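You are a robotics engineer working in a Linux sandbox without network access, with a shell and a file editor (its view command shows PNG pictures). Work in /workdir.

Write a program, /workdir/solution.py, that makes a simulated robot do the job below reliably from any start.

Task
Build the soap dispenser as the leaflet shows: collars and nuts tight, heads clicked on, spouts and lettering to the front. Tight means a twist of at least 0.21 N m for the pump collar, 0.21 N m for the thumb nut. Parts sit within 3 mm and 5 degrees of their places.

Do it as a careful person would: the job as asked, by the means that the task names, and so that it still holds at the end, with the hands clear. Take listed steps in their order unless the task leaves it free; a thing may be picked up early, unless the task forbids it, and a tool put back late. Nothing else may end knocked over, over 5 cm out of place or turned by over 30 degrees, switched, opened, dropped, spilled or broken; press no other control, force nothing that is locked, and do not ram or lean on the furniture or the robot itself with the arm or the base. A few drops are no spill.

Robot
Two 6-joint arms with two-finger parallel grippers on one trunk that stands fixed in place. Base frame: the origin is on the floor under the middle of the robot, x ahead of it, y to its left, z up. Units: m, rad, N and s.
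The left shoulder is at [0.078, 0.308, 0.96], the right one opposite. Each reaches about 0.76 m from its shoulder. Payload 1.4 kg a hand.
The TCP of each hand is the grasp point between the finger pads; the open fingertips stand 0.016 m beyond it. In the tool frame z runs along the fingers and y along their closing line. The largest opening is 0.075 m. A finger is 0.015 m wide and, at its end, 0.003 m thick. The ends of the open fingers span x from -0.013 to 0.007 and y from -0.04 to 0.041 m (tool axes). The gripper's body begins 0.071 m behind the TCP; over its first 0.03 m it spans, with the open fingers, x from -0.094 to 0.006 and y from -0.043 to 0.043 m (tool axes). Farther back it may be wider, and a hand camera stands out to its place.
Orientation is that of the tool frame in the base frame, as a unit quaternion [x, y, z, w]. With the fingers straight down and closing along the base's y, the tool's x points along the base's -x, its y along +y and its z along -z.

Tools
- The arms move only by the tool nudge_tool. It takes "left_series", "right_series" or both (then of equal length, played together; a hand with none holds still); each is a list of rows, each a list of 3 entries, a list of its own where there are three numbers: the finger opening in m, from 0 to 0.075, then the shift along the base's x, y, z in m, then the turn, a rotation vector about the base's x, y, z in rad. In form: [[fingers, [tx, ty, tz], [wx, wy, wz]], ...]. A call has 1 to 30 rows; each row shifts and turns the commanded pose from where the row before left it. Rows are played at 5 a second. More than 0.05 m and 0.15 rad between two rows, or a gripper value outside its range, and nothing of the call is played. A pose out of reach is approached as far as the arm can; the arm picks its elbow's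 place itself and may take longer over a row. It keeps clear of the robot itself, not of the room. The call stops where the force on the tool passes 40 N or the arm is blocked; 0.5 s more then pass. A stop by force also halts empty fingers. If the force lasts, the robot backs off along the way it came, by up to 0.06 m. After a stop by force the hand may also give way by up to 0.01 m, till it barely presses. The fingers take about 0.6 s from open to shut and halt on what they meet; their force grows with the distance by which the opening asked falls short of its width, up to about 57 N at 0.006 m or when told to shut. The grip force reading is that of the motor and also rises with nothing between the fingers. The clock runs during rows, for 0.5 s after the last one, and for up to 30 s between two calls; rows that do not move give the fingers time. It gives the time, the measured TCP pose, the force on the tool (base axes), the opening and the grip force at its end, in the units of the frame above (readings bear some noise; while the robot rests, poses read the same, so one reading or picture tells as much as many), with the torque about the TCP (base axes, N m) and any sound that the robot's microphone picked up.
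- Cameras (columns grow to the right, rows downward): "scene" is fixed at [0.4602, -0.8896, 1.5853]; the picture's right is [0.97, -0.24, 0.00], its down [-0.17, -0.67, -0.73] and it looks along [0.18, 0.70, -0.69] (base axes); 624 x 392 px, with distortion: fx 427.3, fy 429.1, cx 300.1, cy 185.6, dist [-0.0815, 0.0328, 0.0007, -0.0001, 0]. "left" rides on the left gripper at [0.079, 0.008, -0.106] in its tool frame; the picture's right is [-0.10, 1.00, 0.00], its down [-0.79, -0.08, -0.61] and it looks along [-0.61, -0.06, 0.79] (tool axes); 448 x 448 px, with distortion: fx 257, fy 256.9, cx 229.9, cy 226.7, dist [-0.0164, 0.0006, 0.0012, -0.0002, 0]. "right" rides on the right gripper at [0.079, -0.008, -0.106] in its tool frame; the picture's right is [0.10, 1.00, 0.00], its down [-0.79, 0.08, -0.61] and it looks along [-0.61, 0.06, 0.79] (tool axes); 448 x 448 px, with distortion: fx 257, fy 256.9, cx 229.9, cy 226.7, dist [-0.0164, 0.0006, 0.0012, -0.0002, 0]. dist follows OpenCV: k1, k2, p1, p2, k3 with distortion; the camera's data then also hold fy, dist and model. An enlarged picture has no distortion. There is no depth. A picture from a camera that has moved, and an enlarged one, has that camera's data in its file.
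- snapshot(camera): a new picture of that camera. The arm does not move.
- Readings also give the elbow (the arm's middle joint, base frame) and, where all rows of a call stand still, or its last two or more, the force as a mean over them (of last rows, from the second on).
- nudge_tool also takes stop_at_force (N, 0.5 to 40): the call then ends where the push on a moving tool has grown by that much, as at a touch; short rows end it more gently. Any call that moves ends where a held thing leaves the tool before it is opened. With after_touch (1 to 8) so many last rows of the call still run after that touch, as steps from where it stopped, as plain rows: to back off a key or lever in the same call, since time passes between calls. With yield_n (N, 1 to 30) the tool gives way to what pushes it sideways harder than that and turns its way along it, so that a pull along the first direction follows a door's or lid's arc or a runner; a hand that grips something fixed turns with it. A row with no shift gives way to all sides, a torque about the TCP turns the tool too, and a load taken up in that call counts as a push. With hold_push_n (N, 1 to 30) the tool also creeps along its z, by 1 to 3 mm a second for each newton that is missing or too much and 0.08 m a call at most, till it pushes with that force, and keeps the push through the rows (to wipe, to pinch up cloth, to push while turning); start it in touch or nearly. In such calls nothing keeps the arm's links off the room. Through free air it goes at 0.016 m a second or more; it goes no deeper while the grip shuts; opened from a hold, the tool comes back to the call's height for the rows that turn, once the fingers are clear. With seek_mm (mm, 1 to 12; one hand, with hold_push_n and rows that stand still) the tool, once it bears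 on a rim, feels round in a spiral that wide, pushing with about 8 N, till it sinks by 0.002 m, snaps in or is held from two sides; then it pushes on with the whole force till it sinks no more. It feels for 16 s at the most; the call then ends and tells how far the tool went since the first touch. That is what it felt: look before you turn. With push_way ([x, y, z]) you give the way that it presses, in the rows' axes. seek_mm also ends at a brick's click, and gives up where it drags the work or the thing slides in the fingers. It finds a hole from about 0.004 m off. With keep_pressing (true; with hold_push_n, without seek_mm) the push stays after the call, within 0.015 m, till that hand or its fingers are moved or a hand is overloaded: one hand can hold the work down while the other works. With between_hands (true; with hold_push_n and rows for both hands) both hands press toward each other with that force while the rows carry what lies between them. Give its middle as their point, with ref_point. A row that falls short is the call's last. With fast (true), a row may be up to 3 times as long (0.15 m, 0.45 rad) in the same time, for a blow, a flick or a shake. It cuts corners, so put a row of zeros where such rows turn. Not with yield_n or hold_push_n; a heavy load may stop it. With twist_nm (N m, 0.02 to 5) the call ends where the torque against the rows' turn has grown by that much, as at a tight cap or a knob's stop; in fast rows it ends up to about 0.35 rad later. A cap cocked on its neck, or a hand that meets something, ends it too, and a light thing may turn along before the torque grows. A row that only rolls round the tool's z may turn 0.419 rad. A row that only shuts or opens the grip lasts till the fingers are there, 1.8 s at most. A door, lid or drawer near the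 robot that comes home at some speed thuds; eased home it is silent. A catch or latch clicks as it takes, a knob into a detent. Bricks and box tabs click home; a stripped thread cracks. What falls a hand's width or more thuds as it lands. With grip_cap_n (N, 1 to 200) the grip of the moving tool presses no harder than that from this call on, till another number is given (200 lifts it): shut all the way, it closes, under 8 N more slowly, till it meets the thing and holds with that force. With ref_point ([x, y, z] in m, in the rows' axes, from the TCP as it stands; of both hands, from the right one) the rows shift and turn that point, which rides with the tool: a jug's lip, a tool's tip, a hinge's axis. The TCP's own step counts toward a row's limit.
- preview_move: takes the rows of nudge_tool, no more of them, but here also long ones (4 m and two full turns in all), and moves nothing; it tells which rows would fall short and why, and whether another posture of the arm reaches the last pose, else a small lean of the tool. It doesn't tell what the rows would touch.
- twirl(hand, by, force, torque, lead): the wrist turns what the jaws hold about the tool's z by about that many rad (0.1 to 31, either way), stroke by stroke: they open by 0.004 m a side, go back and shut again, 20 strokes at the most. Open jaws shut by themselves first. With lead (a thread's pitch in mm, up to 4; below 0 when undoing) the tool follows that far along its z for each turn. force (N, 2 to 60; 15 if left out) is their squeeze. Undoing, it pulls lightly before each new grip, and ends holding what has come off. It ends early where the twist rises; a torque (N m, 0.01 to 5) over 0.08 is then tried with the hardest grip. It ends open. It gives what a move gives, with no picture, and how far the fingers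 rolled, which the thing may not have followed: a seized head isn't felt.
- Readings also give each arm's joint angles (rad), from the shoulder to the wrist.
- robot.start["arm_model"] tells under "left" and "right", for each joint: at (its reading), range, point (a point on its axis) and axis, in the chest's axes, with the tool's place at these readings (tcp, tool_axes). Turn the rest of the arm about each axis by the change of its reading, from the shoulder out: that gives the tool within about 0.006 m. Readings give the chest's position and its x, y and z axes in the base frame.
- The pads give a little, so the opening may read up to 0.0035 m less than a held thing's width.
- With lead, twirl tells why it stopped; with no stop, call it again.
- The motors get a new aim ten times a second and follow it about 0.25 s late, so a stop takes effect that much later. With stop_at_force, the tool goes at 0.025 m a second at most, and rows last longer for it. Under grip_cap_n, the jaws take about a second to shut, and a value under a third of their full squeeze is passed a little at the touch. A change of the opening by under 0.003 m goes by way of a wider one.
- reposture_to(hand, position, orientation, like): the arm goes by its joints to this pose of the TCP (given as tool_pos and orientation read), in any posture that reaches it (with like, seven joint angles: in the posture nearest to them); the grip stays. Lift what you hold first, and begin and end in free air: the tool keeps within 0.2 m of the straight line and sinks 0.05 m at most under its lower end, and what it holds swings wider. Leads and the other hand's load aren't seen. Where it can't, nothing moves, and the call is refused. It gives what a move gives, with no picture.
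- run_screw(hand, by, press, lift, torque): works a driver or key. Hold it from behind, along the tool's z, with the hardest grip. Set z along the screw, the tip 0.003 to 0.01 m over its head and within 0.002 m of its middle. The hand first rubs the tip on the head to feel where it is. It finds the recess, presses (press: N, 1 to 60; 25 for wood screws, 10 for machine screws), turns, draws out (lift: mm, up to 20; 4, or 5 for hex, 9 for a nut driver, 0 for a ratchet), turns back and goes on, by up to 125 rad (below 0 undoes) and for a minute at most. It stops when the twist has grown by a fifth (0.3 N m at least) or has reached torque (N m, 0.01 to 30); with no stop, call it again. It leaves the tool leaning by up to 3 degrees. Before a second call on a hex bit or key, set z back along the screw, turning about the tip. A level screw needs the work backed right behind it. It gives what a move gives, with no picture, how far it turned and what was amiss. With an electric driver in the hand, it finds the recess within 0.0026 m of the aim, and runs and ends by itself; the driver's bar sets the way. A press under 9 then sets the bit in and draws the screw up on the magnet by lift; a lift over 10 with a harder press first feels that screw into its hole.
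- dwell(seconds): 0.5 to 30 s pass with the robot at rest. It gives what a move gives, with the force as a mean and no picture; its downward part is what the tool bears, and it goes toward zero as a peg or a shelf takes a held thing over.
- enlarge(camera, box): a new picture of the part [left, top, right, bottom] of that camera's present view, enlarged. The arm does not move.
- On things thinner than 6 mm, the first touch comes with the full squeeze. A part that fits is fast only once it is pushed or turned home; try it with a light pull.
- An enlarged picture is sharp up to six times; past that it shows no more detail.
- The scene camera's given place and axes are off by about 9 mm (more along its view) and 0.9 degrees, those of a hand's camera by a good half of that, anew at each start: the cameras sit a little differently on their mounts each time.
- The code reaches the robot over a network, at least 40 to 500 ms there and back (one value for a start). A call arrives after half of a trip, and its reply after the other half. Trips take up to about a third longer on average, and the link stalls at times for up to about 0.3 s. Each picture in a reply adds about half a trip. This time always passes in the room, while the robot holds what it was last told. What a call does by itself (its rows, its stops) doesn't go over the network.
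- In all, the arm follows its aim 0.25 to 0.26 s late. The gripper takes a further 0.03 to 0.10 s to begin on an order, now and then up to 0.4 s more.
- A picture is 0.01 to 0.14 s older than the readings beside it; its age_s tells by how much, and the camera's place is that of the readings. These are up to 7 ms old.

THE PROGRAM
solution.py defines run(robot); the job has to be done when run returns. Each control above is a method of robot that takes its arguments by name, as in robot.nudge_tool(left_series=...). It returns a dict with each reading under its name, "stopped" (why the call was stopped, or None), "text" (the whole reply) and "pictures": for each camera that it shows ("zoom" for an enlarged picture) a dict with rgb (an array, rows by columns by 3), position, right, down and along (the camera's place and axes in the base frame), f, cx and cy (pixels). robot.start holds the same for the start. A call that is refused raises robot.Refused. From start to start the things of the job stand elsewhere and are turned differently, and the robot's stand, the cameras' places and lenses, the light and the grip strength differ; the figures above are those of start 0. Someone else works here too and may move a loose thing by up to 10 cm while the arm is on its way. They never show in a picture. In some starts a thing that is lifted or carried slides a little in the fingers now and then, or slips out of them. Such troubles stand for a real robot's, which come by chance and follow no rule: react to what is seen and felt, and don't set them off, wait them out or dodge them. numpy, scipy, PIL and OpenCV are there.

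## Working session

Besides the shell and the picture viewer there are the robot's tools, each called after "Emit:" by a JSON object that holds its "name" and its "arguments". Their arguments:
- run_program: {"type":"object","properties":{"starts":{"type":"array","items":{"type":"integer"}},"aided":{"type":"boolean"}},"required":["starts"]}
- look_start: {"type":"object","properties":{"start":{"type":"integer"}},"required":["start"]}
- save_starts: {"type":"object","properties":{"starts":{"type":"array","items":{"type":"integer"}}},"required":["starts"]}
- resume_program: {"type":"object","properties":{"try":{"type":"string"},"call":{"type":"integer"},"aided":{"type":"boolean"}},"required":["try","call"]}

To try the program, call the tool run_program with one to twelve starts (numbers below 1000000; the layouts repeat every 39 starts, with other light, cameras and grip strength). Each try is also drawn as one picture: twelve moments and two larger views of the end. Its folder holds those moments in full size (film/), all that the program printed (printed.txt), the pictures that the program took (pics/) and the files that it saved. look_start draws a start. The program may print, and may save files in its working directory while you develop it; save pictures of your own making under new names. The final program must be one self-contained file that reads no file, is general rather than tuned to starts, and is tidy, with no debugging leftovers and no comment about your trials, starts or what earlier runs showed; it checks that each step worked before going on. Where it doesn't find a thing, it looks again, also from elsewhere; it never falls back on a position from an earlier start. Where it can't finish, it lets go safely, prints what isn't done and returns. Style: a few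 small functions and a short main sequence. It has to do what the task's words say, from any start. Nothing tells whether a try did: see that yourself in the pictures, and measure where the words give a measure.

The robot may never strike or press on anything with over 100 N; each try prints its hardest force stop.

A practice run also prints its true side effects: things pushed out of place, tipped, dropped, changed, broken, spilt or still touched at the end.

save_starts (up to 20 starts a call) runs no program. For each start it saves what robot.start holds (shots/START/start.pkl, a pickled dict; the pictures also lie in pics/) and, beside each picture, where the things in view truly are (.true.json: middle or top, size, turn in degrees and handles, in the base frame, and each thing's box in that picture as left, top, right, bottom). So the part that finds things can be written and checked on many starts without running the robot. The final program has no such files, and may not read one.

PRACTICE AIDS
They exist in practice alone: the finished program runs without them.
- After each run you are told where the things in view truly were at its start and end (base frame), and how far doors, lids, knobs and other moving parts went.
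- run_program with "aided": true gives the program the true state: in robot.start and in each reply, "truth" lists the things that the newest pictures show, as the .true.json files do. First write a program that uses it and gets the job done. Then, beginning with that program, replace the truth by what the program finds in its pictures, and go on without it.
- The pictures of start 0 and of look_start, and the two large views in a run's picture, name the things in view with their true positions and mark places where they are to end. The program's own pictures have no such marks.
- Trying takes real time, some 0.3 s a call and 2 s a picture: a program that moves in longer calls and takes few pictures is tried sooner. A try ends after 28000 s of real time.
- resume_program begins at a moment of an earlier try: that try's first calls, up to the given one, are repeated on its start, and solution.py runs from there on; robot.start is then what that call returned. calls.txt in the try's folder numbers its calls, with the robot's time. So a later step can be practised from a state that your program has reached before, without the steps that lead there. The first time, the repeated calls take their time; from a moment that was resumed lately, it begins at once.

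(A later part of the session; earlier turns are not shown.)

View /workdir/dev/v.png

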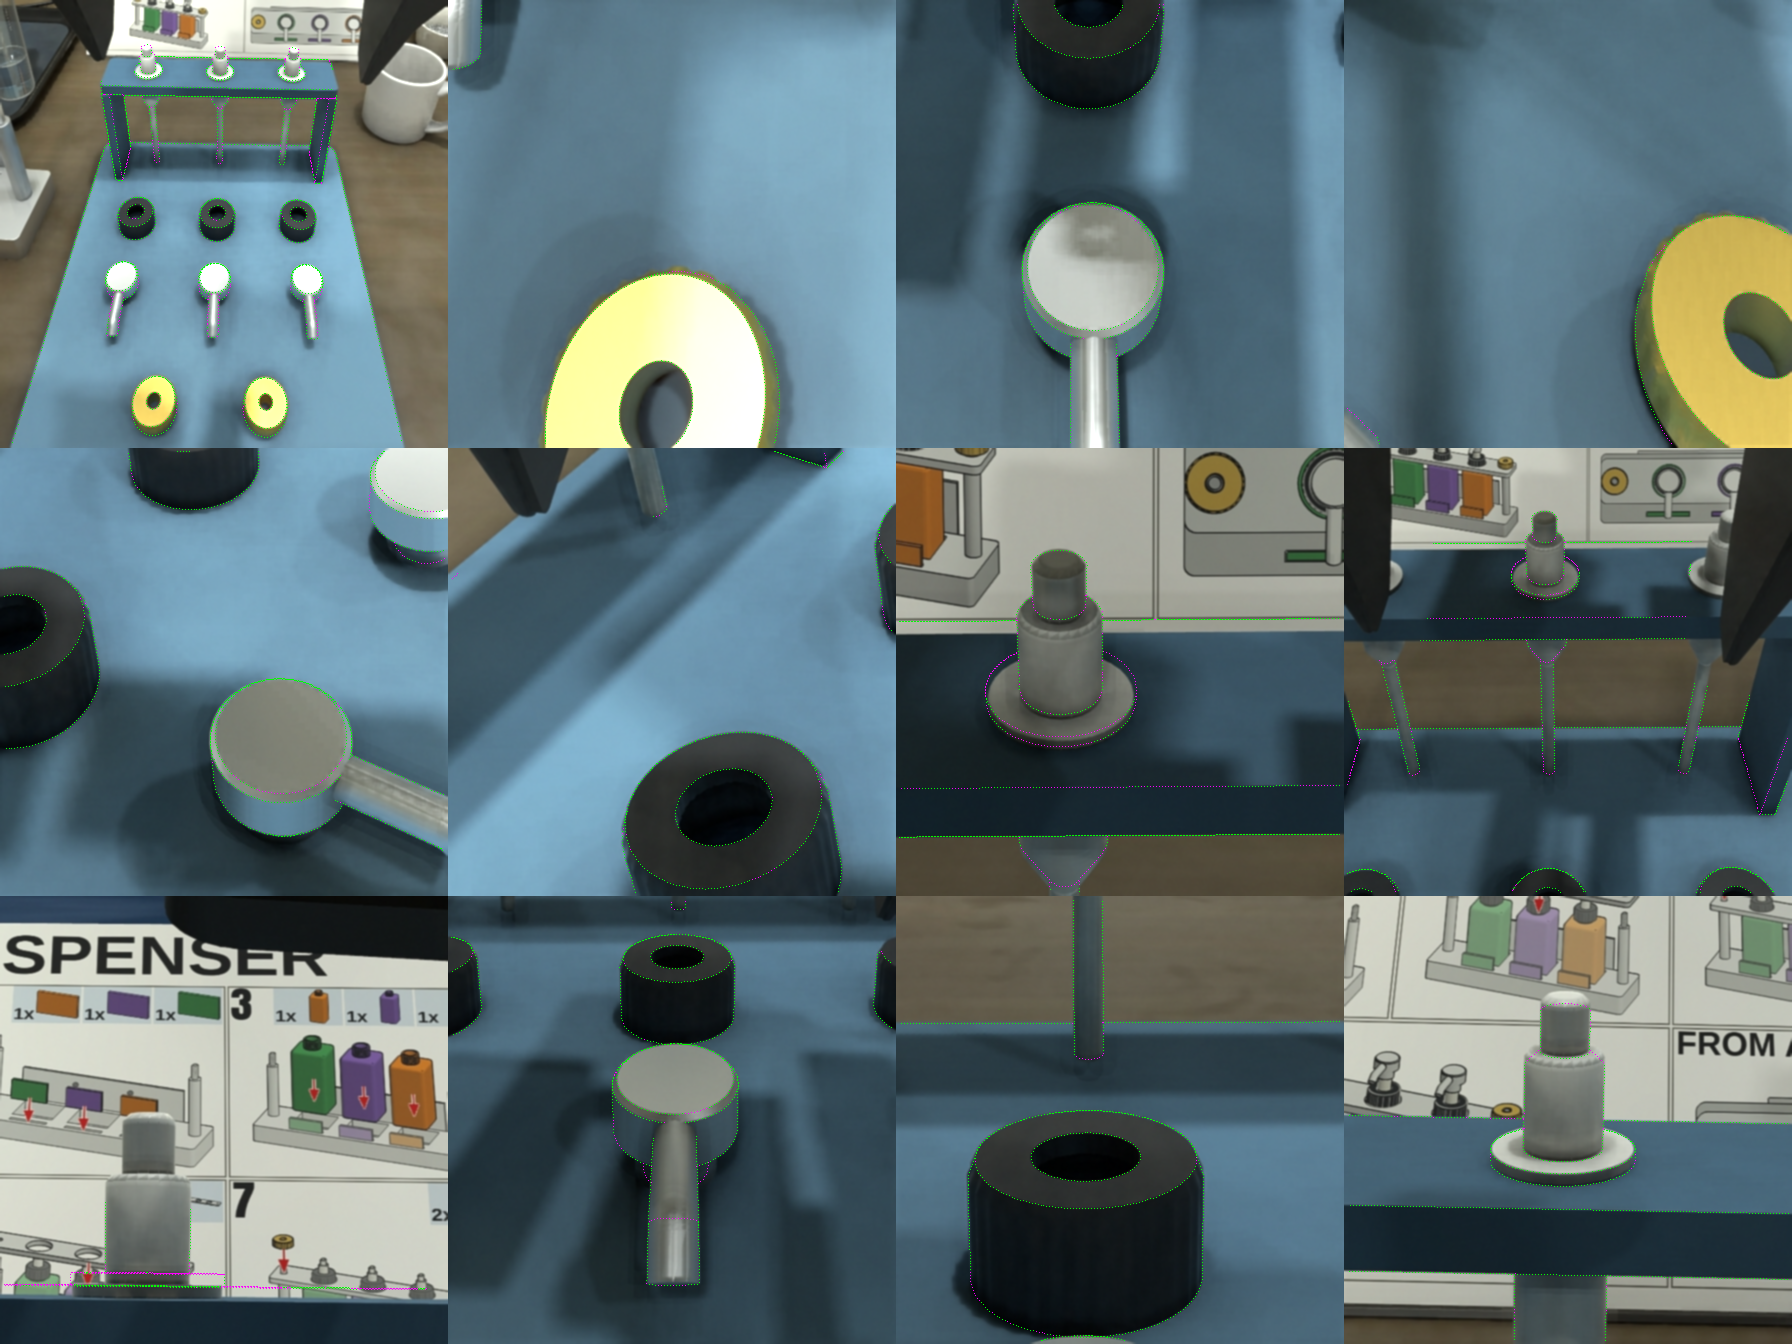

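```bash
cd /workdir; ls; ls src dev runs; wc -l src/*.py dev/*.py
```

```text
dev
pics
runs
shots
solution.py
src
start0
dev:
base0.py
bun.py
cal.py
cal2.py
d
dump.py
e1.py
e2.py
e3.py
e4.py
e5.py
e6.py
e7.py
fing.py
kin.py
kin0.py
leaf.png
leaf.py
lib.py
m0.png
m12.png
m18.png
m6.png
met1.py
met2.py
mont.py
o.txt
shapes.py
t.py
t2.py
tr.py
v.png
v2.png
vis.py

runs:
002_start0
003_start0
004_start12
004_start18
004_start2
004_start4
005_start12
006_start10
006_start18
006_start6
007_start10
008_start0
008_start12
009_start0
009_start12
010_start1
010_start11
010_start12

src:
a_geom.py
b_shape.py
c_see.py
d_arm.py
  153 src/a_geom.py
   65 src/b_shape.py
  190 src/c_see.py
  224 src/d_arm.py
   33 dev/base0.py
   25 dev/bun.py
   28 dev/cal.py
   51 dev/cal2.py
    6 dev/dump.py
   22 dev/e1.py
   11 dev/e2.py
   33 dev/e3.py
   21 dev/e4.py
   30 dev/e5.py
   28 dev/e6.py
   51 dev/e7.py
   21 dev/fing.py
   80 dev/kin.py
   33 dev/kin0.py
   23 dev/leaf.py
   42 dev/lib.py
   50 dev/met1.py
   18 dev/met2.py
   11 dev/mont.py
    8 dev/shapes.py
   10 dev/t.py
   11 dev/t2.py
   15 dev/tr.py
  147 dev/vis.py
 1440 total
```

```bash
cd /workdir; cat src/a_geom.py src/b_shape.py
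```

```text
"""Builds the soap dispenser with two soft, loosely calibrated arms.

The hand cameras fit edge models of the parts.  One Kalman filter turns these fits into the places of
all things and the errors of the arms, so each part is steered home by what is seen next to it.
Every part has its origin under its middle, z up and its front towards -x.
"""
import copy
import itertools

import cv2
import numpy as np
from scipy.spatial import ConvexHull
from scipy.spatial.transform import Rotation

MM = 1e-3
DEG = np.pi / 180
X, Y, Z = range(3)
UP = np.array([0., 0., 1.])
TABLE = 0.75


class Trouble(Exception):
    """A step did not work out."""


# ---------------------------------------------------------------- geometry

def shift(*p):
    T = np.eye(4)
    T[:3, 3] = p[0] if len(p) == 1 else p
    return T


def turn(axis, angle):
    T = np.eye(4)
    i, j = (axis + 1) % 3, (axis + 2) % 3
    T[i, i] = T[j, j] = np.cos(angle)
    T[j, i] = np.sin(angle)
    T[i, j] = -T[j, i]
    return T


def inv(T):
    out = np.eye(4)
    out[:3, :3] = T[:3, :3].T
    out[:3, 3] = -T[:3, 3] @ T[:3, :3]
    return out


def apply(T, points):
    return np.asarray(points) @ T[:3, :3].T + T[:3, 3]


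def unit(v):
    return v / (np.linalg.norm(v, axis=-1, keepdims=True) + 1e-12)


def exp6(d):
    T = shift(d[:3])
    T[:3, :3] = Rotation.from_rotvec(d[3:]).as_matrix()
    return T


def log6(T):
    return np.r_[T[:3, 3], Rotation.from_matrix(T[:3, :3]).as_rotvec()]


def adjoint(T):
    R, (x, y, z) = T[:3, :3], T[:3, 3]
    return np.block([[R, np.array([[0, -z, y], [z, 0, -x], [-y, x, 0]]) @ R], [0 * R, R]])


def gap(A, B):
    """The shift of the origin and the turn that take pose A to pose B, in the outer axes."""
    return np.r_[B[:3, 3] - A[:3, 3], Rotation.from_matrix(B[:3, :3] @ A[:3, :3].T).as_rotvec()]


def nudged(T, d):
    """The pose that lies the gap d from T."""
    out = exp6(d) @ T
    out[:3, 3] = T[:3, 3] + d[:3]
    return out


def between(A, B, share):
    return nudged(A, share * gap(A, B))


def heading(T):
    return np.arctan2(T[1, 0], T[0, 0])


def wrap(angle):
    return (angle + np.pi) % (2 * np.pi) - np.pi


def doubt(level, height=0., tilt=0., yaw=0.):
    """Standard deviations of a pose, given in mm and degrees."""
    return np.array([level * MM, level * MM, height * MM, tilt * DEG, tilt * DEG, yaw * DEG]) + 1e-5


def hand_at(point, yaw, pitch):
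    """A tool pose: fingers down, then swung forward by pitch, with forward lying along yaw."""
    return shift(point) @ turn(Z, yaw) @ turn(Y, np.pi - pitch)


# ---------------------------------------------------------------- arm kinematics

SHOULDER, UPPER, FORE, RISE, WRIST, CRANK, FINGER = .02, .264, .245, .06, .074, .044, .1663
AXES = Z, Y, Y, Y, X, Z
LINKS = np.eye(4), shift(SHOULDER, 0, 0), shift(0, 0, UPPER), shift(FORE, 0, RISE), shift(0, 0, -WRIST), np.eye(4)
FLANGE = shift(-CRANK, 0, -FINGER) @ turn(Y, np.pi)
MASSES = np.array([0, 1.3, 1, .45, .35, .75])
CENTROIDS = np.array([[0, 0, 0, 1], [0, 0, .13, 1], [.125, 0, .05, 1], [0, 0, -.05, 1], [0, 0, -.01, 1], [0, 0, -.08, 1]])
STRAIGHT = -np.arctan2(FORE, RISE)
LOWEST = np.array([-2.5, -1.53, STRAIGHT + .15, -3.1, -1.53, -2.05])
HIGHEST = np.array([2.5, 2.05, 1.48, -.04, 1.53, 2.05])


def joint_frames(base, q):
    """The frames of the six joints, followed by that of the tool."""
    frames = [shift(base)]
    for link, axis, angle in zip(LINKS, AXES, q):
        frames.append(frames[-1] @ link @ turn(axis, angle))
    return np.array(frames[1:] + [frames[-1] @ FLANGE])


def joint_twists(frames, about):
    """How each joint (column) moves the point about and turns the tool."""
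    axes = frames[range(6), :3, AXES]
    return np.c_[np.cross(axes, about - frames[:6, :3, 3]), axes].T


def gravity_torques(frames):
    lift = [joint_twists(frames, (frame @ centroid)[:3])[Z] for frame, centroid in zip(frames, CENTROIDS)]
    return -9.8 * MASSES @ np.tril(lift)


def solve_joints(base, T):
    """Elbow-up joint angles for one or many tool poses; a pose out of reach gets a straight elbow."""
    x, y, z = np.moveaxis((T @ [-CRANK, 0, -FINGER, 1])[..., :3] - base, -1, 0)
    swing = np.arctan2(y, x)
    c, s = np.cos(swing)[..., None], np.sin(swing)[..., None]
    R = T[..., :3, :3] * [-1, 1, -1]
    ahead, aside = c * R[..., 0, :] + s * R[..., 1, :], c * R[..., 1, :] - s * R[..., 0, :]
    lean = np.arctan2(ahead[..., 2], R[..., 2, 2])
    r, h = np.hypot(x, y) - SHOULDER + WRIST * np.sin(lean), z + WRIST * np.cos(lean)
    fore = np.hypot(FORE, RISE)
    bend = np.arccos(np.clip((r * r + h * h - UPPER ** 2 - fore ** 2) / (2 * UPPER * fore), -1, 1))
    upper = np.arctan2(r, h) - np.arctan2(fore * np.sin(bend), UPPER + fore * np.cos(bend))
    elbow = bend + STRAIGHT
    return np.stack([swing, upper, elbow, lean - upper - elbow, -np.arcsin(np.clip(aside[..., 2], -1, 1)),
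                     np.arctan2(aside[..., 0], aside[..., 1])], -1)


# ---------------------------------------------------------------- models of things (given in mm)

def circle(radius, z, x=0., y=0., count=40):
    t = np.linspace(0, 2 * np.pi, count, endpoint=False)
    return np.c_[x + radius * np.cos(t), y + radius * np.sin(t), np.full(count, z)]


def oblong(xs, ys, z, radius=0.):
    corners = np.array([[xs[1], ys[1]], [xs[0], ys[1]], [xs[0], ys[0]], [xs[1], ys[0]]])
    centres = corners - radius * np.array([[1, 1], [-1, 1], [-1, -1], [1, -1]])
    t = (np.arange(4)[:, None] + np.linspace(0, 1, 5 if radius else 1)) * np.pi / 2
    flat = (centres[:, None] + radius * np.stack([np.cos(t), np.sin(t)], 2)).reshape(-1, 2)
    return np.c_[flat, np.full(len(flat), z)]


class Shape:
    """Convex solids, whose outlines show as edges, and creases drawn on them."""

    def __init__(self, colour=None):
        self.colour, self.points, self.creases, self.solids = colour, np.zeros((0, 3)), np.zeros((0, 2), int), []

    def add(self, points):
        self.points = np.r_[self.points, np.asarray(points) * MM]
        return np.arange(len(self.points) - len(points), len(self.points))

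    def crease(self, points, closed=True):
        ids = self.add(points)
        self.creases = np.r_[self.creases, np.c_[ids, np.roll(ids, -1)][:len(ids) if closed else -1]]
        return self

    def solid(self, *parts, outlined=True):
        ids = self.add(np.concatenate(parts))
        planes = np.unique(ConvexHull(self.points[ids]).equations.round(6), axis=0)
        self.solids.append((ids, planes, outlined))
        return self

    def box(self, xs, ys, zs, radius=0.):
        low, high = (oblong(xs, ys, z, radius) for z in zs)
        if not radius:
            for edge in zip(low, high):
                self.crease(edge, closed=False)
        return self.solid(low, high).crease(high).crease(low)

    def lathe(self, *profile, x=0., y=0., rims=()):
        """A convex turned solid through (radius, z) points; rims lists the points that show as creases."""
        for i in rims:
            self.crease(circle(*profile[i], x, y))
        return self.solid(*(circle(*point, x, y) for point in profile))

    def hides(self, points, eye, grow):
        """Which of these points cannot be seen from the eye when the solids are grown."""
        hidden, rays = np.zeros(len(points), bool), unit(points - eye)
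        for ids, planes, _ in self.solids:
            low, high = self.points[ids].min(0), self.points[ids].max(0)
            middle = (low + high) / 2 - eye
            near = np.flatnonzero(middle @ middle - (rays @ middle) ** 2 < (np.linalg.norm(high - low) / 2 + .003) ** 2)
            at_point = points[near] @ planes[:, :3].T + planes[:, 3] - grow
            at_eye = planes[:, :3] @ eye + planes[:, 3] - grow
            crossing = at_point / (at_point - at_eye + 1e-12)
            enters = np.where(at_point > 0, np.where(at_eye > 0, 2, crossing), 0).max(1)
            leaves = np.where((at_eye > 0) & (at_point <= 0), crossing, 1).min(1)
            hidden[near] |= enters < leaves
        return hidden
```

```bash
cd /workdir; cat src/c_see.py src/d_arm.py
```

```text
# ---------------------------------------------------------------- fitting models to pictures

# hue and its tolerance in degrees, least and most saturation
COLOURS = {'green': (135, 35, .25, 1), 'purple': (268, 32, .2, 1), 'orange': (28, 13, .62, 1),
           'gold': (50, 20, .4, 1), 'blue': (205, 22, .22, 1), 'grey': (0, 180, 0, .24), 'black': (0, 180, 0, .5)}


def camera_pose(picture):
    T = shift(picture['position'])
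    T[:3, :3] = Rotation.from_matrix(np.c_[picture['right'], picture['down'], picture['along']]).as_matrix()
    return T


class View:
    """An undistorted picture, its edges, and the screens (shape, pose, margin) that stand in the way."""

    def __init__(self, picture):
        self.focus, self.centre = picture['f'], np.array([picture['cx'], picture['cy']])
        self.size, self.screens = np.array(picture['rgb'].shape[1::-1]), []
        self.smooth = cv2.GaussianBlur(picture['rgb'].astype(np.float32), (0, 0), 1)
        light = self.smooth.mean(2, keepdims=True)
        layers = np.concatenate([light, 1.5 * (self.smooth - light)], 2)
        gx, gy = cv2.Sobel(layers, -1, 1, 0) / 8, cv2.Sobel(layers, -1, 0, 1) / 8
        xx, xy, yy = (gx * gx).sum(2), (gx * gy).sum(2), (gy * gy).sum(2)
        floor = 3 * np.sqrt(np.median(xx + yy)) + .024 * cv2.GaussianBlur(light, (0, 0), 4) + .05
        self.tensor = np.stack([xx, xy, yy, floor], 2).astype(np.float32)

    def pixels(self, points):
        return points[..., :2] / points[..., 2:] * self.focus + self.centre

    def rays(self, pixels):
        return np.c_[(pixels - self.centre) / self.focus, np.ones(len(pixels))]

    def coloured(self, colour):
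        hue, saturation, value = cv2.split(cv2.cvtColor(self.smooth / 255, cv2.COLOR_RGB2HSV))
        middle, tolerance, least, most = COLOURS[colour]
        mask = (abs((hue - middle + 180) % 360 - 180) <= tolerance) & (saturation >= least) & (saturation <= most)
        dark = value < .5 * np.percentile(value, 75)
        return mask & (dark if colour == 'black' else value > .08)

    def blurred(self, sigma):
        other = copy.copy(self)
        other.tensor = cv2.GaussianBlur(self.tensor, (0, 0), sigma)
        return other

    def edges(self, pixels, normals):
        """The strength of an edge across these normals, raw and on a scale from 0 to 1."""
        xx, xy, yy, floor = np.moveaxis(
            cv2.remap(self.tensor, pixels.astype(np.float32), None, cv2.INTER_LINEAR), -1, 0)
        a, b = normals.astype(np.float32).T[..., None]
        across = np.maximum(xx * a * a + 2 * xy * a * b + yy * b * b, 0)
        strength = np.maximum(np.sqrt(across) - 1.5 * np.sqrt(np.maximum(xx + yy - across, 0)), 0)
        return strength, (strength / (strength + floor + 1e-3)) ** 2


class Outline:
    """Evenly spaced points on the edges of a shape that can be seen in a view."""

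    def __init__(self, view, shape, T, step=4., screened=True):
        seen = apply(T, shape.points)
        flat = view.pixels(np.c_[seen[:, :2], np.maximum(seen[:, 2], .005)])
        pairs = [shape.creases]
        for ids, _, outlined in shape.solids:
            if outlined:
                hull = ids[cv2.convexHull(flat[ids].astype(np.float32), returnPoints=False)[:, 0]]
                pairs.append(np.c_[hull, np.roll(hull, -1)])
        pairs = np.concatenate(pairs)
        pairs = pairs[(seen[pairs, 2] > .02).all(1)]
        lengths = np.linalg.norm(flat[pairs[:, 1]] - flat[pairs[:, 0]], axis=1).clip(0, 2000)
        marks = np.arange(step / 2, lengths.sum(), step)
        which = np.searchsorted(np.cumsum(lengths), marks)
        self.view, self.pairs = view, pairs[which]
        self.shares = 1 - (np.cumsum(lengths)[which] - marks) / lengths[which]
        self.bind(shape)
        pixels = view.pixels(apply(T, self.points))
        self.keep(((pixels > 3) & (pixels < view.size - 4)).all(1))
        self.keep(~shape.hides(self.points, inv(T)[:3, 3], -.15 * MM))
        self.unscreened = len(self.points)
        for other, pose, margin in view.screens if screened else ():
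            if other is not shape or abs(pose - T).max() > 1e-9:
                self.keep(~other.hides(apply(inv(pose) @ T, self.points), inv(pose)[:3, 3], margin))

    def bind(self, shape):
        start, end = shape.points[self.pairs.T]
        self.points, self.tangents = start + self.shares[:, None] * (end - start), unit(end - start)

    def keep(self, chosen):
        for name in 'pairs', 'shares', 'points', 'tangents':
            setattr(self, name, getattr(self, name)[chosen])

    def project(self, T):
        """Pixels and edge normals of the points, and how the pixels move with the pose."""
        seen = apply(T, self.points)
        slope = np.concatenate([np.tile(np.eye(2), (len(seen), 1, 1)), -seen[:, :2, None] / seen[:, 2:, None]], 2)
        slope = slope * (self.view.focus / seen[:, 2:, None]) @ T[:3, :3]
        along = unit(np.einsum('nij,nj->ni', slope, self.tangents))
        motion = np.concatenate([slope, np.cross(self.points[:, None], slope)], 2)
        return self.view.pixels(seen), along[:, ::-1] * [1, -1], motion

    def match(self, T, sigma):
        """For each point the offset of the best edge nearby, its worth, and the offset's slope in the pose."""
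        pixels, normals, motion = self.project(T)
        steps = np.arange(-np.ceil(3 * sigma) - 1, np.ceil(3 * sigma) + 2)
        strength, worth = self.view.edges(pixels[:, None] + steps[:, None] * normals[:, None], normals)
        a, b, c = strength[:, :-2], strength[:, 1:-1], strength[:, 2:]
        offsets = steps[1:-1] + np.clip((a - c) / np.minimum(a - 2 * b + c, -1e-6) / 2, -.5, .5)
        worth = np.where((b >= a) & (b > c), worth[:, 1:-1] * np.exp(-(offsets / sigma) ** 2 / 2), 0)
        best = np.arange(len(pixels)), worth.argmax(1)
        return offsets[best], worth[best], np.einsum('ni,nij->nj', normals, motion)


def ball_grid(radii, limit):
    """Integer points inside an ellipsoid, or None if there are too many."""
    grid = np.zeros((1, 0))
    for k, radius in enumerate(radii):
        ticks = np.arange(-int(radius), int(radius) + 1)
        grid = np.c_[np.repeat(grid, len(ticks), 0), np.tile(ticks, len(grid))]
        grid = grid[((grid / radii[:k + 1]) ** 2).sum(1) <= 1]
        if len(grid) > limit:
            return None
    return grid


def peaks(scores, places, apart, count):
    """Indices of the best scores whose places lie apart."""
    scores, found = scores.copy(), []
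    while len(found) < count and len(scores) and scores.max() > -1:
        found.append(scores.argmax())
        scores[np.linalg.norm(places - places[found[-1]], axis=1) < apart] = -1
    return found


def guesses(view, shape, T, cov, count):
    """Searches the doubt about a pose; gives the likeliest poses and the coarseness in pixels."""
    outline = Outline(view, shape, T)
    if len(outline.points) < 12:
        return [], 0
    outline.keep(np.linspace(0, len(outline.points) - 1, min(len(outline.points), 110)).astype(int))
    pixels, normals, motion = outline.project(T)
    root = np.linalg.cholesky(cov)
    _, sizes, ways = np.linalg.svd(np.einsum('ni,nij->nj', normals, motion) @ root / len(pixels) ** .5, False)
    step = 2.2
    while (grid := ball_grid(3.2 * sizes / step + 1e-6, 9000)) is None:
        step *= 1.2
    sigmas = grid * step / (sizes + 1e-6)
    moves = sigmas @ ways @ root.T
    spots = pixels[:, None] + (motion @ moves.T).transpose(0, 2, 1)
    scores = view.blurred(step / 2).edges(spots, normals)[1].mean(0) * np.exp(-(sigmas ** 2).sum(1) / 80)
    return [T @ exp6(moves[i]) for i in peaks(scores, grid, 2.3, count)], step


class Fit:
    """A pose refined on the edges in a view, from a guess and against an expectation."""

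    def __init__(self, view, shape, guess, expected, cov, sigma):
        self.pose, self.score, self.count, prior = guess, 0, 0, np.linalg.inv(cov)
        for stage in np.geomspace(max(sigma, 1.2), 1.2, 4):
            outline = Outline(view, shape, self.pose)
            if len(outline.points) < 12:
                self.score = 0
                return
            for last in 0, 0, 1:
                offsets, worth, slope = outline.match(self.pose, stage)
                self.weight, self.pull = (slope.T * worth / stage ** 2 @ term for term in (slope, offsets))
                off = log6(inv(expected) @ self.pose)
                if not last or stage > 1.3:
                    self.pose = self.pose @ exp6(np.linalg.solve(self.weight + prior, self.pull - prior @ off))
        self.score, self.count, self.surprise = worth.mean(), len(worth), off @ prior @ off
        self.temper(outline.points)

    def temper(self, points, flaw=.12 * MM):
        """Limits the trust in the fit by what a small flaw of the model would do to it."""
        middle, eye = points.mean(0), inv(self.pose)[:3, 3]
        ratio = flaw / np.linalg.norm(points.std(0))
        floor = np.diag([flaw ** 2 / 2] * 3 + [ratio ** 2] * 3)
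        floor[:3, :3] += np.outer(middle - eye, middle - eye) * ratio ** 2 / 4
        carry = adjoint(shift(middle))
        damp = np.linalg.inv(np.eye(6) + self.weight @ carry @ floor @ carry.T)
        self.weight, self.pull = damp @ self.weight, damp @ self.pull

    def merit(self):
        return self.score * np.exp(-self.surprise / 120) if self.score else 0


def best_fit(view, shape, expected, cov, count=3):
    cov = cov + np.diag(doubt(.2, .2, .1, .1) ** 2)
    poses, step = guesses(view, shape, expected, cov, count)
    return max((Fit(view, shape, pose, expected, cov, 1.2 * step) for pose in poses), key=Fit.merit, default=None)


# ---------------------------------------------------------------- what is believed about poses

class Belief:
    """A Kalman filter over the errors of all its members: arms, cameras and things."""

    def __init__(self):
        self.cov, self.members = np.zeros((0, 0)), []

    def join(self, member, size):
        member.belief, member.slot = self, slice(len(self.cov), len(self.cov) + size)
        self.cov = np.pad(self.cov, (0, size))
        self.members.append(member)

    def fade(self, slot, keep, spread):
        """Scales down what is known of some errors and adds fresh doubt to them."""
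        keep = keep * np.ones(len(spread))
        self.cov[slot] *= keep[:, None]
        self.cov[:, slot] *= keep
        self.cov[slot, slot] += np.diag(np.square(spread))

    def relation(self, viewer, thing):
        """The pose of a thing in the viewer's frame, and how it changes with the errors."""
        pose = thing.pose()
        return inv(viewer.pose()) @ pose, adjoint(inv(pose)) @ (thing.twists() - viewer.twists())

    def expect(self, viewer, thing):
        pose, J = self.relation(viewer, thing)
        return pose, J @ self.cov @ J.T

    def learn(self, viewer, thing, seen, weight, pull=0):
        total = np.zeros(len(self.cov))
        for _ in range(3):
            pose, J = self.relation(viewer, thing)
            gain = self.cov @ J.T @ np.linalg.inv(np.eye(6) + weight @ J @ self.cov @ J.T)
            step = gain @ (weight @ (log6(inv(pose) @ seen) + J @ total) + pull) - total
            total += step
            for member in self.members:
                member.correct(step[member.slot])
        self.cov -= gain @ weight @ J @ self.cov
        self.cov = (self.cov + self.cov.T) / 2


class Thing:
    """Something with a pose in the frame of its parent: the room (None), an arm or another thing."""

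    def __init__(self, belief, name, shape=None):
        self.name, self.shape, self.parent, self.local = name, shape, None, None
        belief.join(self, 6)

    def put(self, parent, local, spread):
        self.parent, self.local = parent, local
        self.belief.fade(self.slot, 0, spread)

    def loosen(self, spread):
        self.belief.fade(self.slot, 1, spread)

    def outer(self):
        return self.parent.pose() if self.parent else np.eye(4)

    def pose(self):
        return self.outer() @ self.local

    def twists(self):
        J = self.parent.twists() if self.parent else np.zeros((6, len(self.belief.cov)))
        J[:, self.slot] = adjoint(self.outer() @ shift(self.local[:3, 3]))
        return J

    def correct(self, step):
        if self.local is not None:
            self.local = nudged(self.local, step)


# ---------------------------------------------------------------- one arm

DEAD_BAND = np.array([5, 18, 14, 14, 14, 13]) * 1e-3     # how far friction lets a joint trail its command
STIFFNESS = np.array([80, 80, 80, 10, 10, 10])           # N m per rad
# A joint's error is an offset, a sag under gravity, a backlash and a drift that changes as the arm moves.
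ERRORS = np.array([[0] * 6, [0, 1, 3, 7, 7, 0], [-3, -1, 0, 0, -2, -3], [0] * 6]) * 1e-3
ERROR_SPREAD = np.array([[35] * 6, [0, 1, 2, 5, 5, 0], [1.5, 1, 1, 1, 2, 2], [1.5, 1.5, 2, 4, 4, 4]]) * 1e-3


class Arm:
    def __init__(self, robot, belief, name):
        self.robot, self.name = robot, name
        self.base = np.array([.06, .3 if name == 'left' else -.3, .96])
        belief.join(self, ERRORS.size)
        belief.fade(self.slot, 0, ERROR_SPREAD.ravel())
        self.errors, self.way, self.lead, self.held = ERRORS.copy(), np.zeros(6), np.zeros(6), None
        self.opening, self.command = WIDEST, self.tool_reading(robot.start)
        self.q = solve_joints(self.base, self.command)
        self.read(robot.start)
        self.mount = inv(self.command) @ camera_pose(robot.start['pictures'][name])
        self.camera = Thing(belief, 'camera')
        self.camera.put(self, self.mount, doubt(4, 4, .5, .5))

    def tool_reading(self, reply):
        T = shift(reply[self.name + '_tool_pos'])
        T[:3, :3] = Rotation.from_quat(reply[self.name + '_orientation']).as_matrix()
        return T

    def read(self, reply):
        self.width, self.squeeze = reply[self.name + '_gripper_width'], reply[self.name + '_gripper_force']
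        self.arrive(solve_joints(self.base, self.tool_reading(reply)))

    def arrive(self, q):
        keep = np.exp(-np.linalg.norm(q - self.q) / .6)
        self.q = q
        self.errors[-1] *= keep
        self.belief.fade(slice(self.slot.stop - 6, self.slot.stop), keep, ERROR_SPREAD[-1] * np.sqrt(1 - keep ** 2))

    def causes(self, q):
        return np.array([np.ones(6), gravity_torques(joint_frames(self.base, q)), self.way, np.ones(6)])

    def error(self, q):
        return (self.errors * self.causes(q)).sum(0)

    def joints(self):
        return self.q + self.error(self.q)

    def frames(self):
        return joint_frames(self.base, self.joints())

    def pose(self):
        return self.frames()[-1]

    def twists(self):
        J = np.zeros((6, len(self.belief.cov)))
        J[:, self.slot] = np.tile(joint_twists(self.frames(), np.zeros(3)), 4) * self.causes(self.q).ravel()
        return J

    def correct(self, step):
        self.errors += step.reshape(-1, 6)

    def slack(self, T):
        """How far the joints stay from their limits in one or many tool poses."""
        q = solve_joints(self.base, T)
        read = q - self.errors[0]
        return np.minimum(np.minimum(read - LOWEST, HIGHEST - read).min(-1), q[..., 2] - LOWEST[2])

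    def lag(self):
        return solve_joints(self.base, self.command) - self.q

    def send(self, commands, **options):
        """Plays commanded joint angles, one a row."""
        rows, limit = [], np.array([.049, .148]) * (3 if options.get('fast') else 1)
        for q in commands:
            target = joint_frames(self.base, np.clip(q, LOWEST, HIGHEST))[-1]
            step = gap(self.command, target)
            count = int((np.linalg.norm(step.reshape(2, 3), axis=1) / limit).max()) + 1
            rows += [[self.opening, *(step / count).reshape(2, 3).tolist()]] * count
            self.command = target
        for first in range(0, len(rows), 30):
            reply = self.robot.nudge_tool(**{self.name + '_series': rows[first:first + 30]}, **options)
            self.read(reply)
            if reply['stopped']:
                raise Trouble(f'the {self.name} arm was stopped: {reply["stopped"]}')
        return reply

    def follow(self, path, pace=1., hold=2, **options):
        """Moves along true joint angles, leading each joint by its dead band."""
        path = np.array([self.q] + [q - self.error(q) for q in path])
        tools = [joint_frames(self.base, q)[-1] for q in path]
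        steps = np.linalg.norm(np.reshape(list(map(gap, tools, tools[1:])), (-1, 2, 3)), axis=2)
        along = np.r_[0, np.cumsum((steps / [.04, .125]).max(1) / pace + 1e-6)]
        count = int(along[-1] + 1.6 * min(along[-1], 1)) + 1
        speed = np.minimum(np.minimum(.55 * np.arange(1, count + 1), .15 * np.arange(count, 0, -1) ** 1.6), 1)
        marks = np.cumsum(speed) / speed.sum() * along[-1]
        commands, anchor = [], self.q
        for q in np.transpose([np.interp(marks, along, joint) for joint in path.T]):
            moves = abs(q - anchor) > .002
            way, anchor = np.where(moves, np.sign(q - anchor), self.way), np.where(moves, q, anchor)
            self.lead, self.way = self.lead + DEAD_BAND * (way - self.way), way
            commands.append(q + self.lead)
        return self.send(commands + commands[-1:] * hold, **options)

    def sweep(self, poses, **options):
        """Moves through tool poses by the joints."""
        self.lead = DEAD_BAND * self.way
        corners = [self.joints(), *solve_joints(self.base, np.array(poses))]
        return self.follow([q for a, b in zip(corners, corners[1:]) for q in np.linspace(a, b, 7)[1:]], **options)

    def slide(self, *poses, pace=.4, **options):
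        """Moves through tool poses along straight lines."""
        corners = [self.pose(), *poses]
        line = [between(a, b, share) for a, b in zip(corners, poses) for share in (.25, .5, .75, 1)]
        return self.follow(solve_joints(self.base, np.array(line)), pace, **options)

    def settle(self, target, tip, allowed, tries=8):
        """Creeps until the point tip of the tool and its turn are as near the target as allowed."""
        urge, asked, before = np.zeros(6), np.zeros(6), self.q
        for _ in range(tries):
            frames = self.frames()
            now = frames[-1] @ shift(tip)
            miss = gap(now, target @ shift(tip)) / allowed
            if abs(miss).max() < 1:
                return True
            J = joint_twists(frames, now[:3, 3]) / allowed[:, None]
            step = least_effort(J, miss, self.way)
            way = np.where(step != 0, np.sign(step), self.way)
            stuck = (way == self.way) & (abs(asked) > 0) & (abs(self.q - before) < .4 * abs(asked))
            urge = np.where(stuck & (step != 0), .0015 * way, 0)
            self.lead, self.way = self.lag() + .85 * DEAD_BAND * (way - self.way), way
            asked, before = step, self.q
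            self.send([self.q + step + urge + self.lead] * 2)
        return False

    def grip(self, opening, force=200):
        self.opening = float(np.clip(opening, 0, WIDEST))
        self.send([solve_joints(self.base, self.command)], grip_cap_n=force)


def least_effort(J, miss, way):
    """Joint steps that remove a scaled miss, sparing the big joints and all reversals if it can."""
    ease = np.array([2, 2, 2, 6, 6, 6]) * 1e-3 * max(1, abs(miss).max() / 2)
    solve = lambda free: ease * free * np.linalg.solve(
        (J * ease * free).T @ (J * ease * free) + .1 * np.eye(6), (J * ease * free).T @ miss)
    free = np.ones(6)
    for joint in np.argsort(abs(solve(free)) / ease):
        trial = free * (np.arange(6) != joint)
        if (joint < 3 or solve(free)[joint] * way[joint] < 0) and abs(miss - J @ solve(trial)).max() < .6:
            free = trial
    return solve(free)
```

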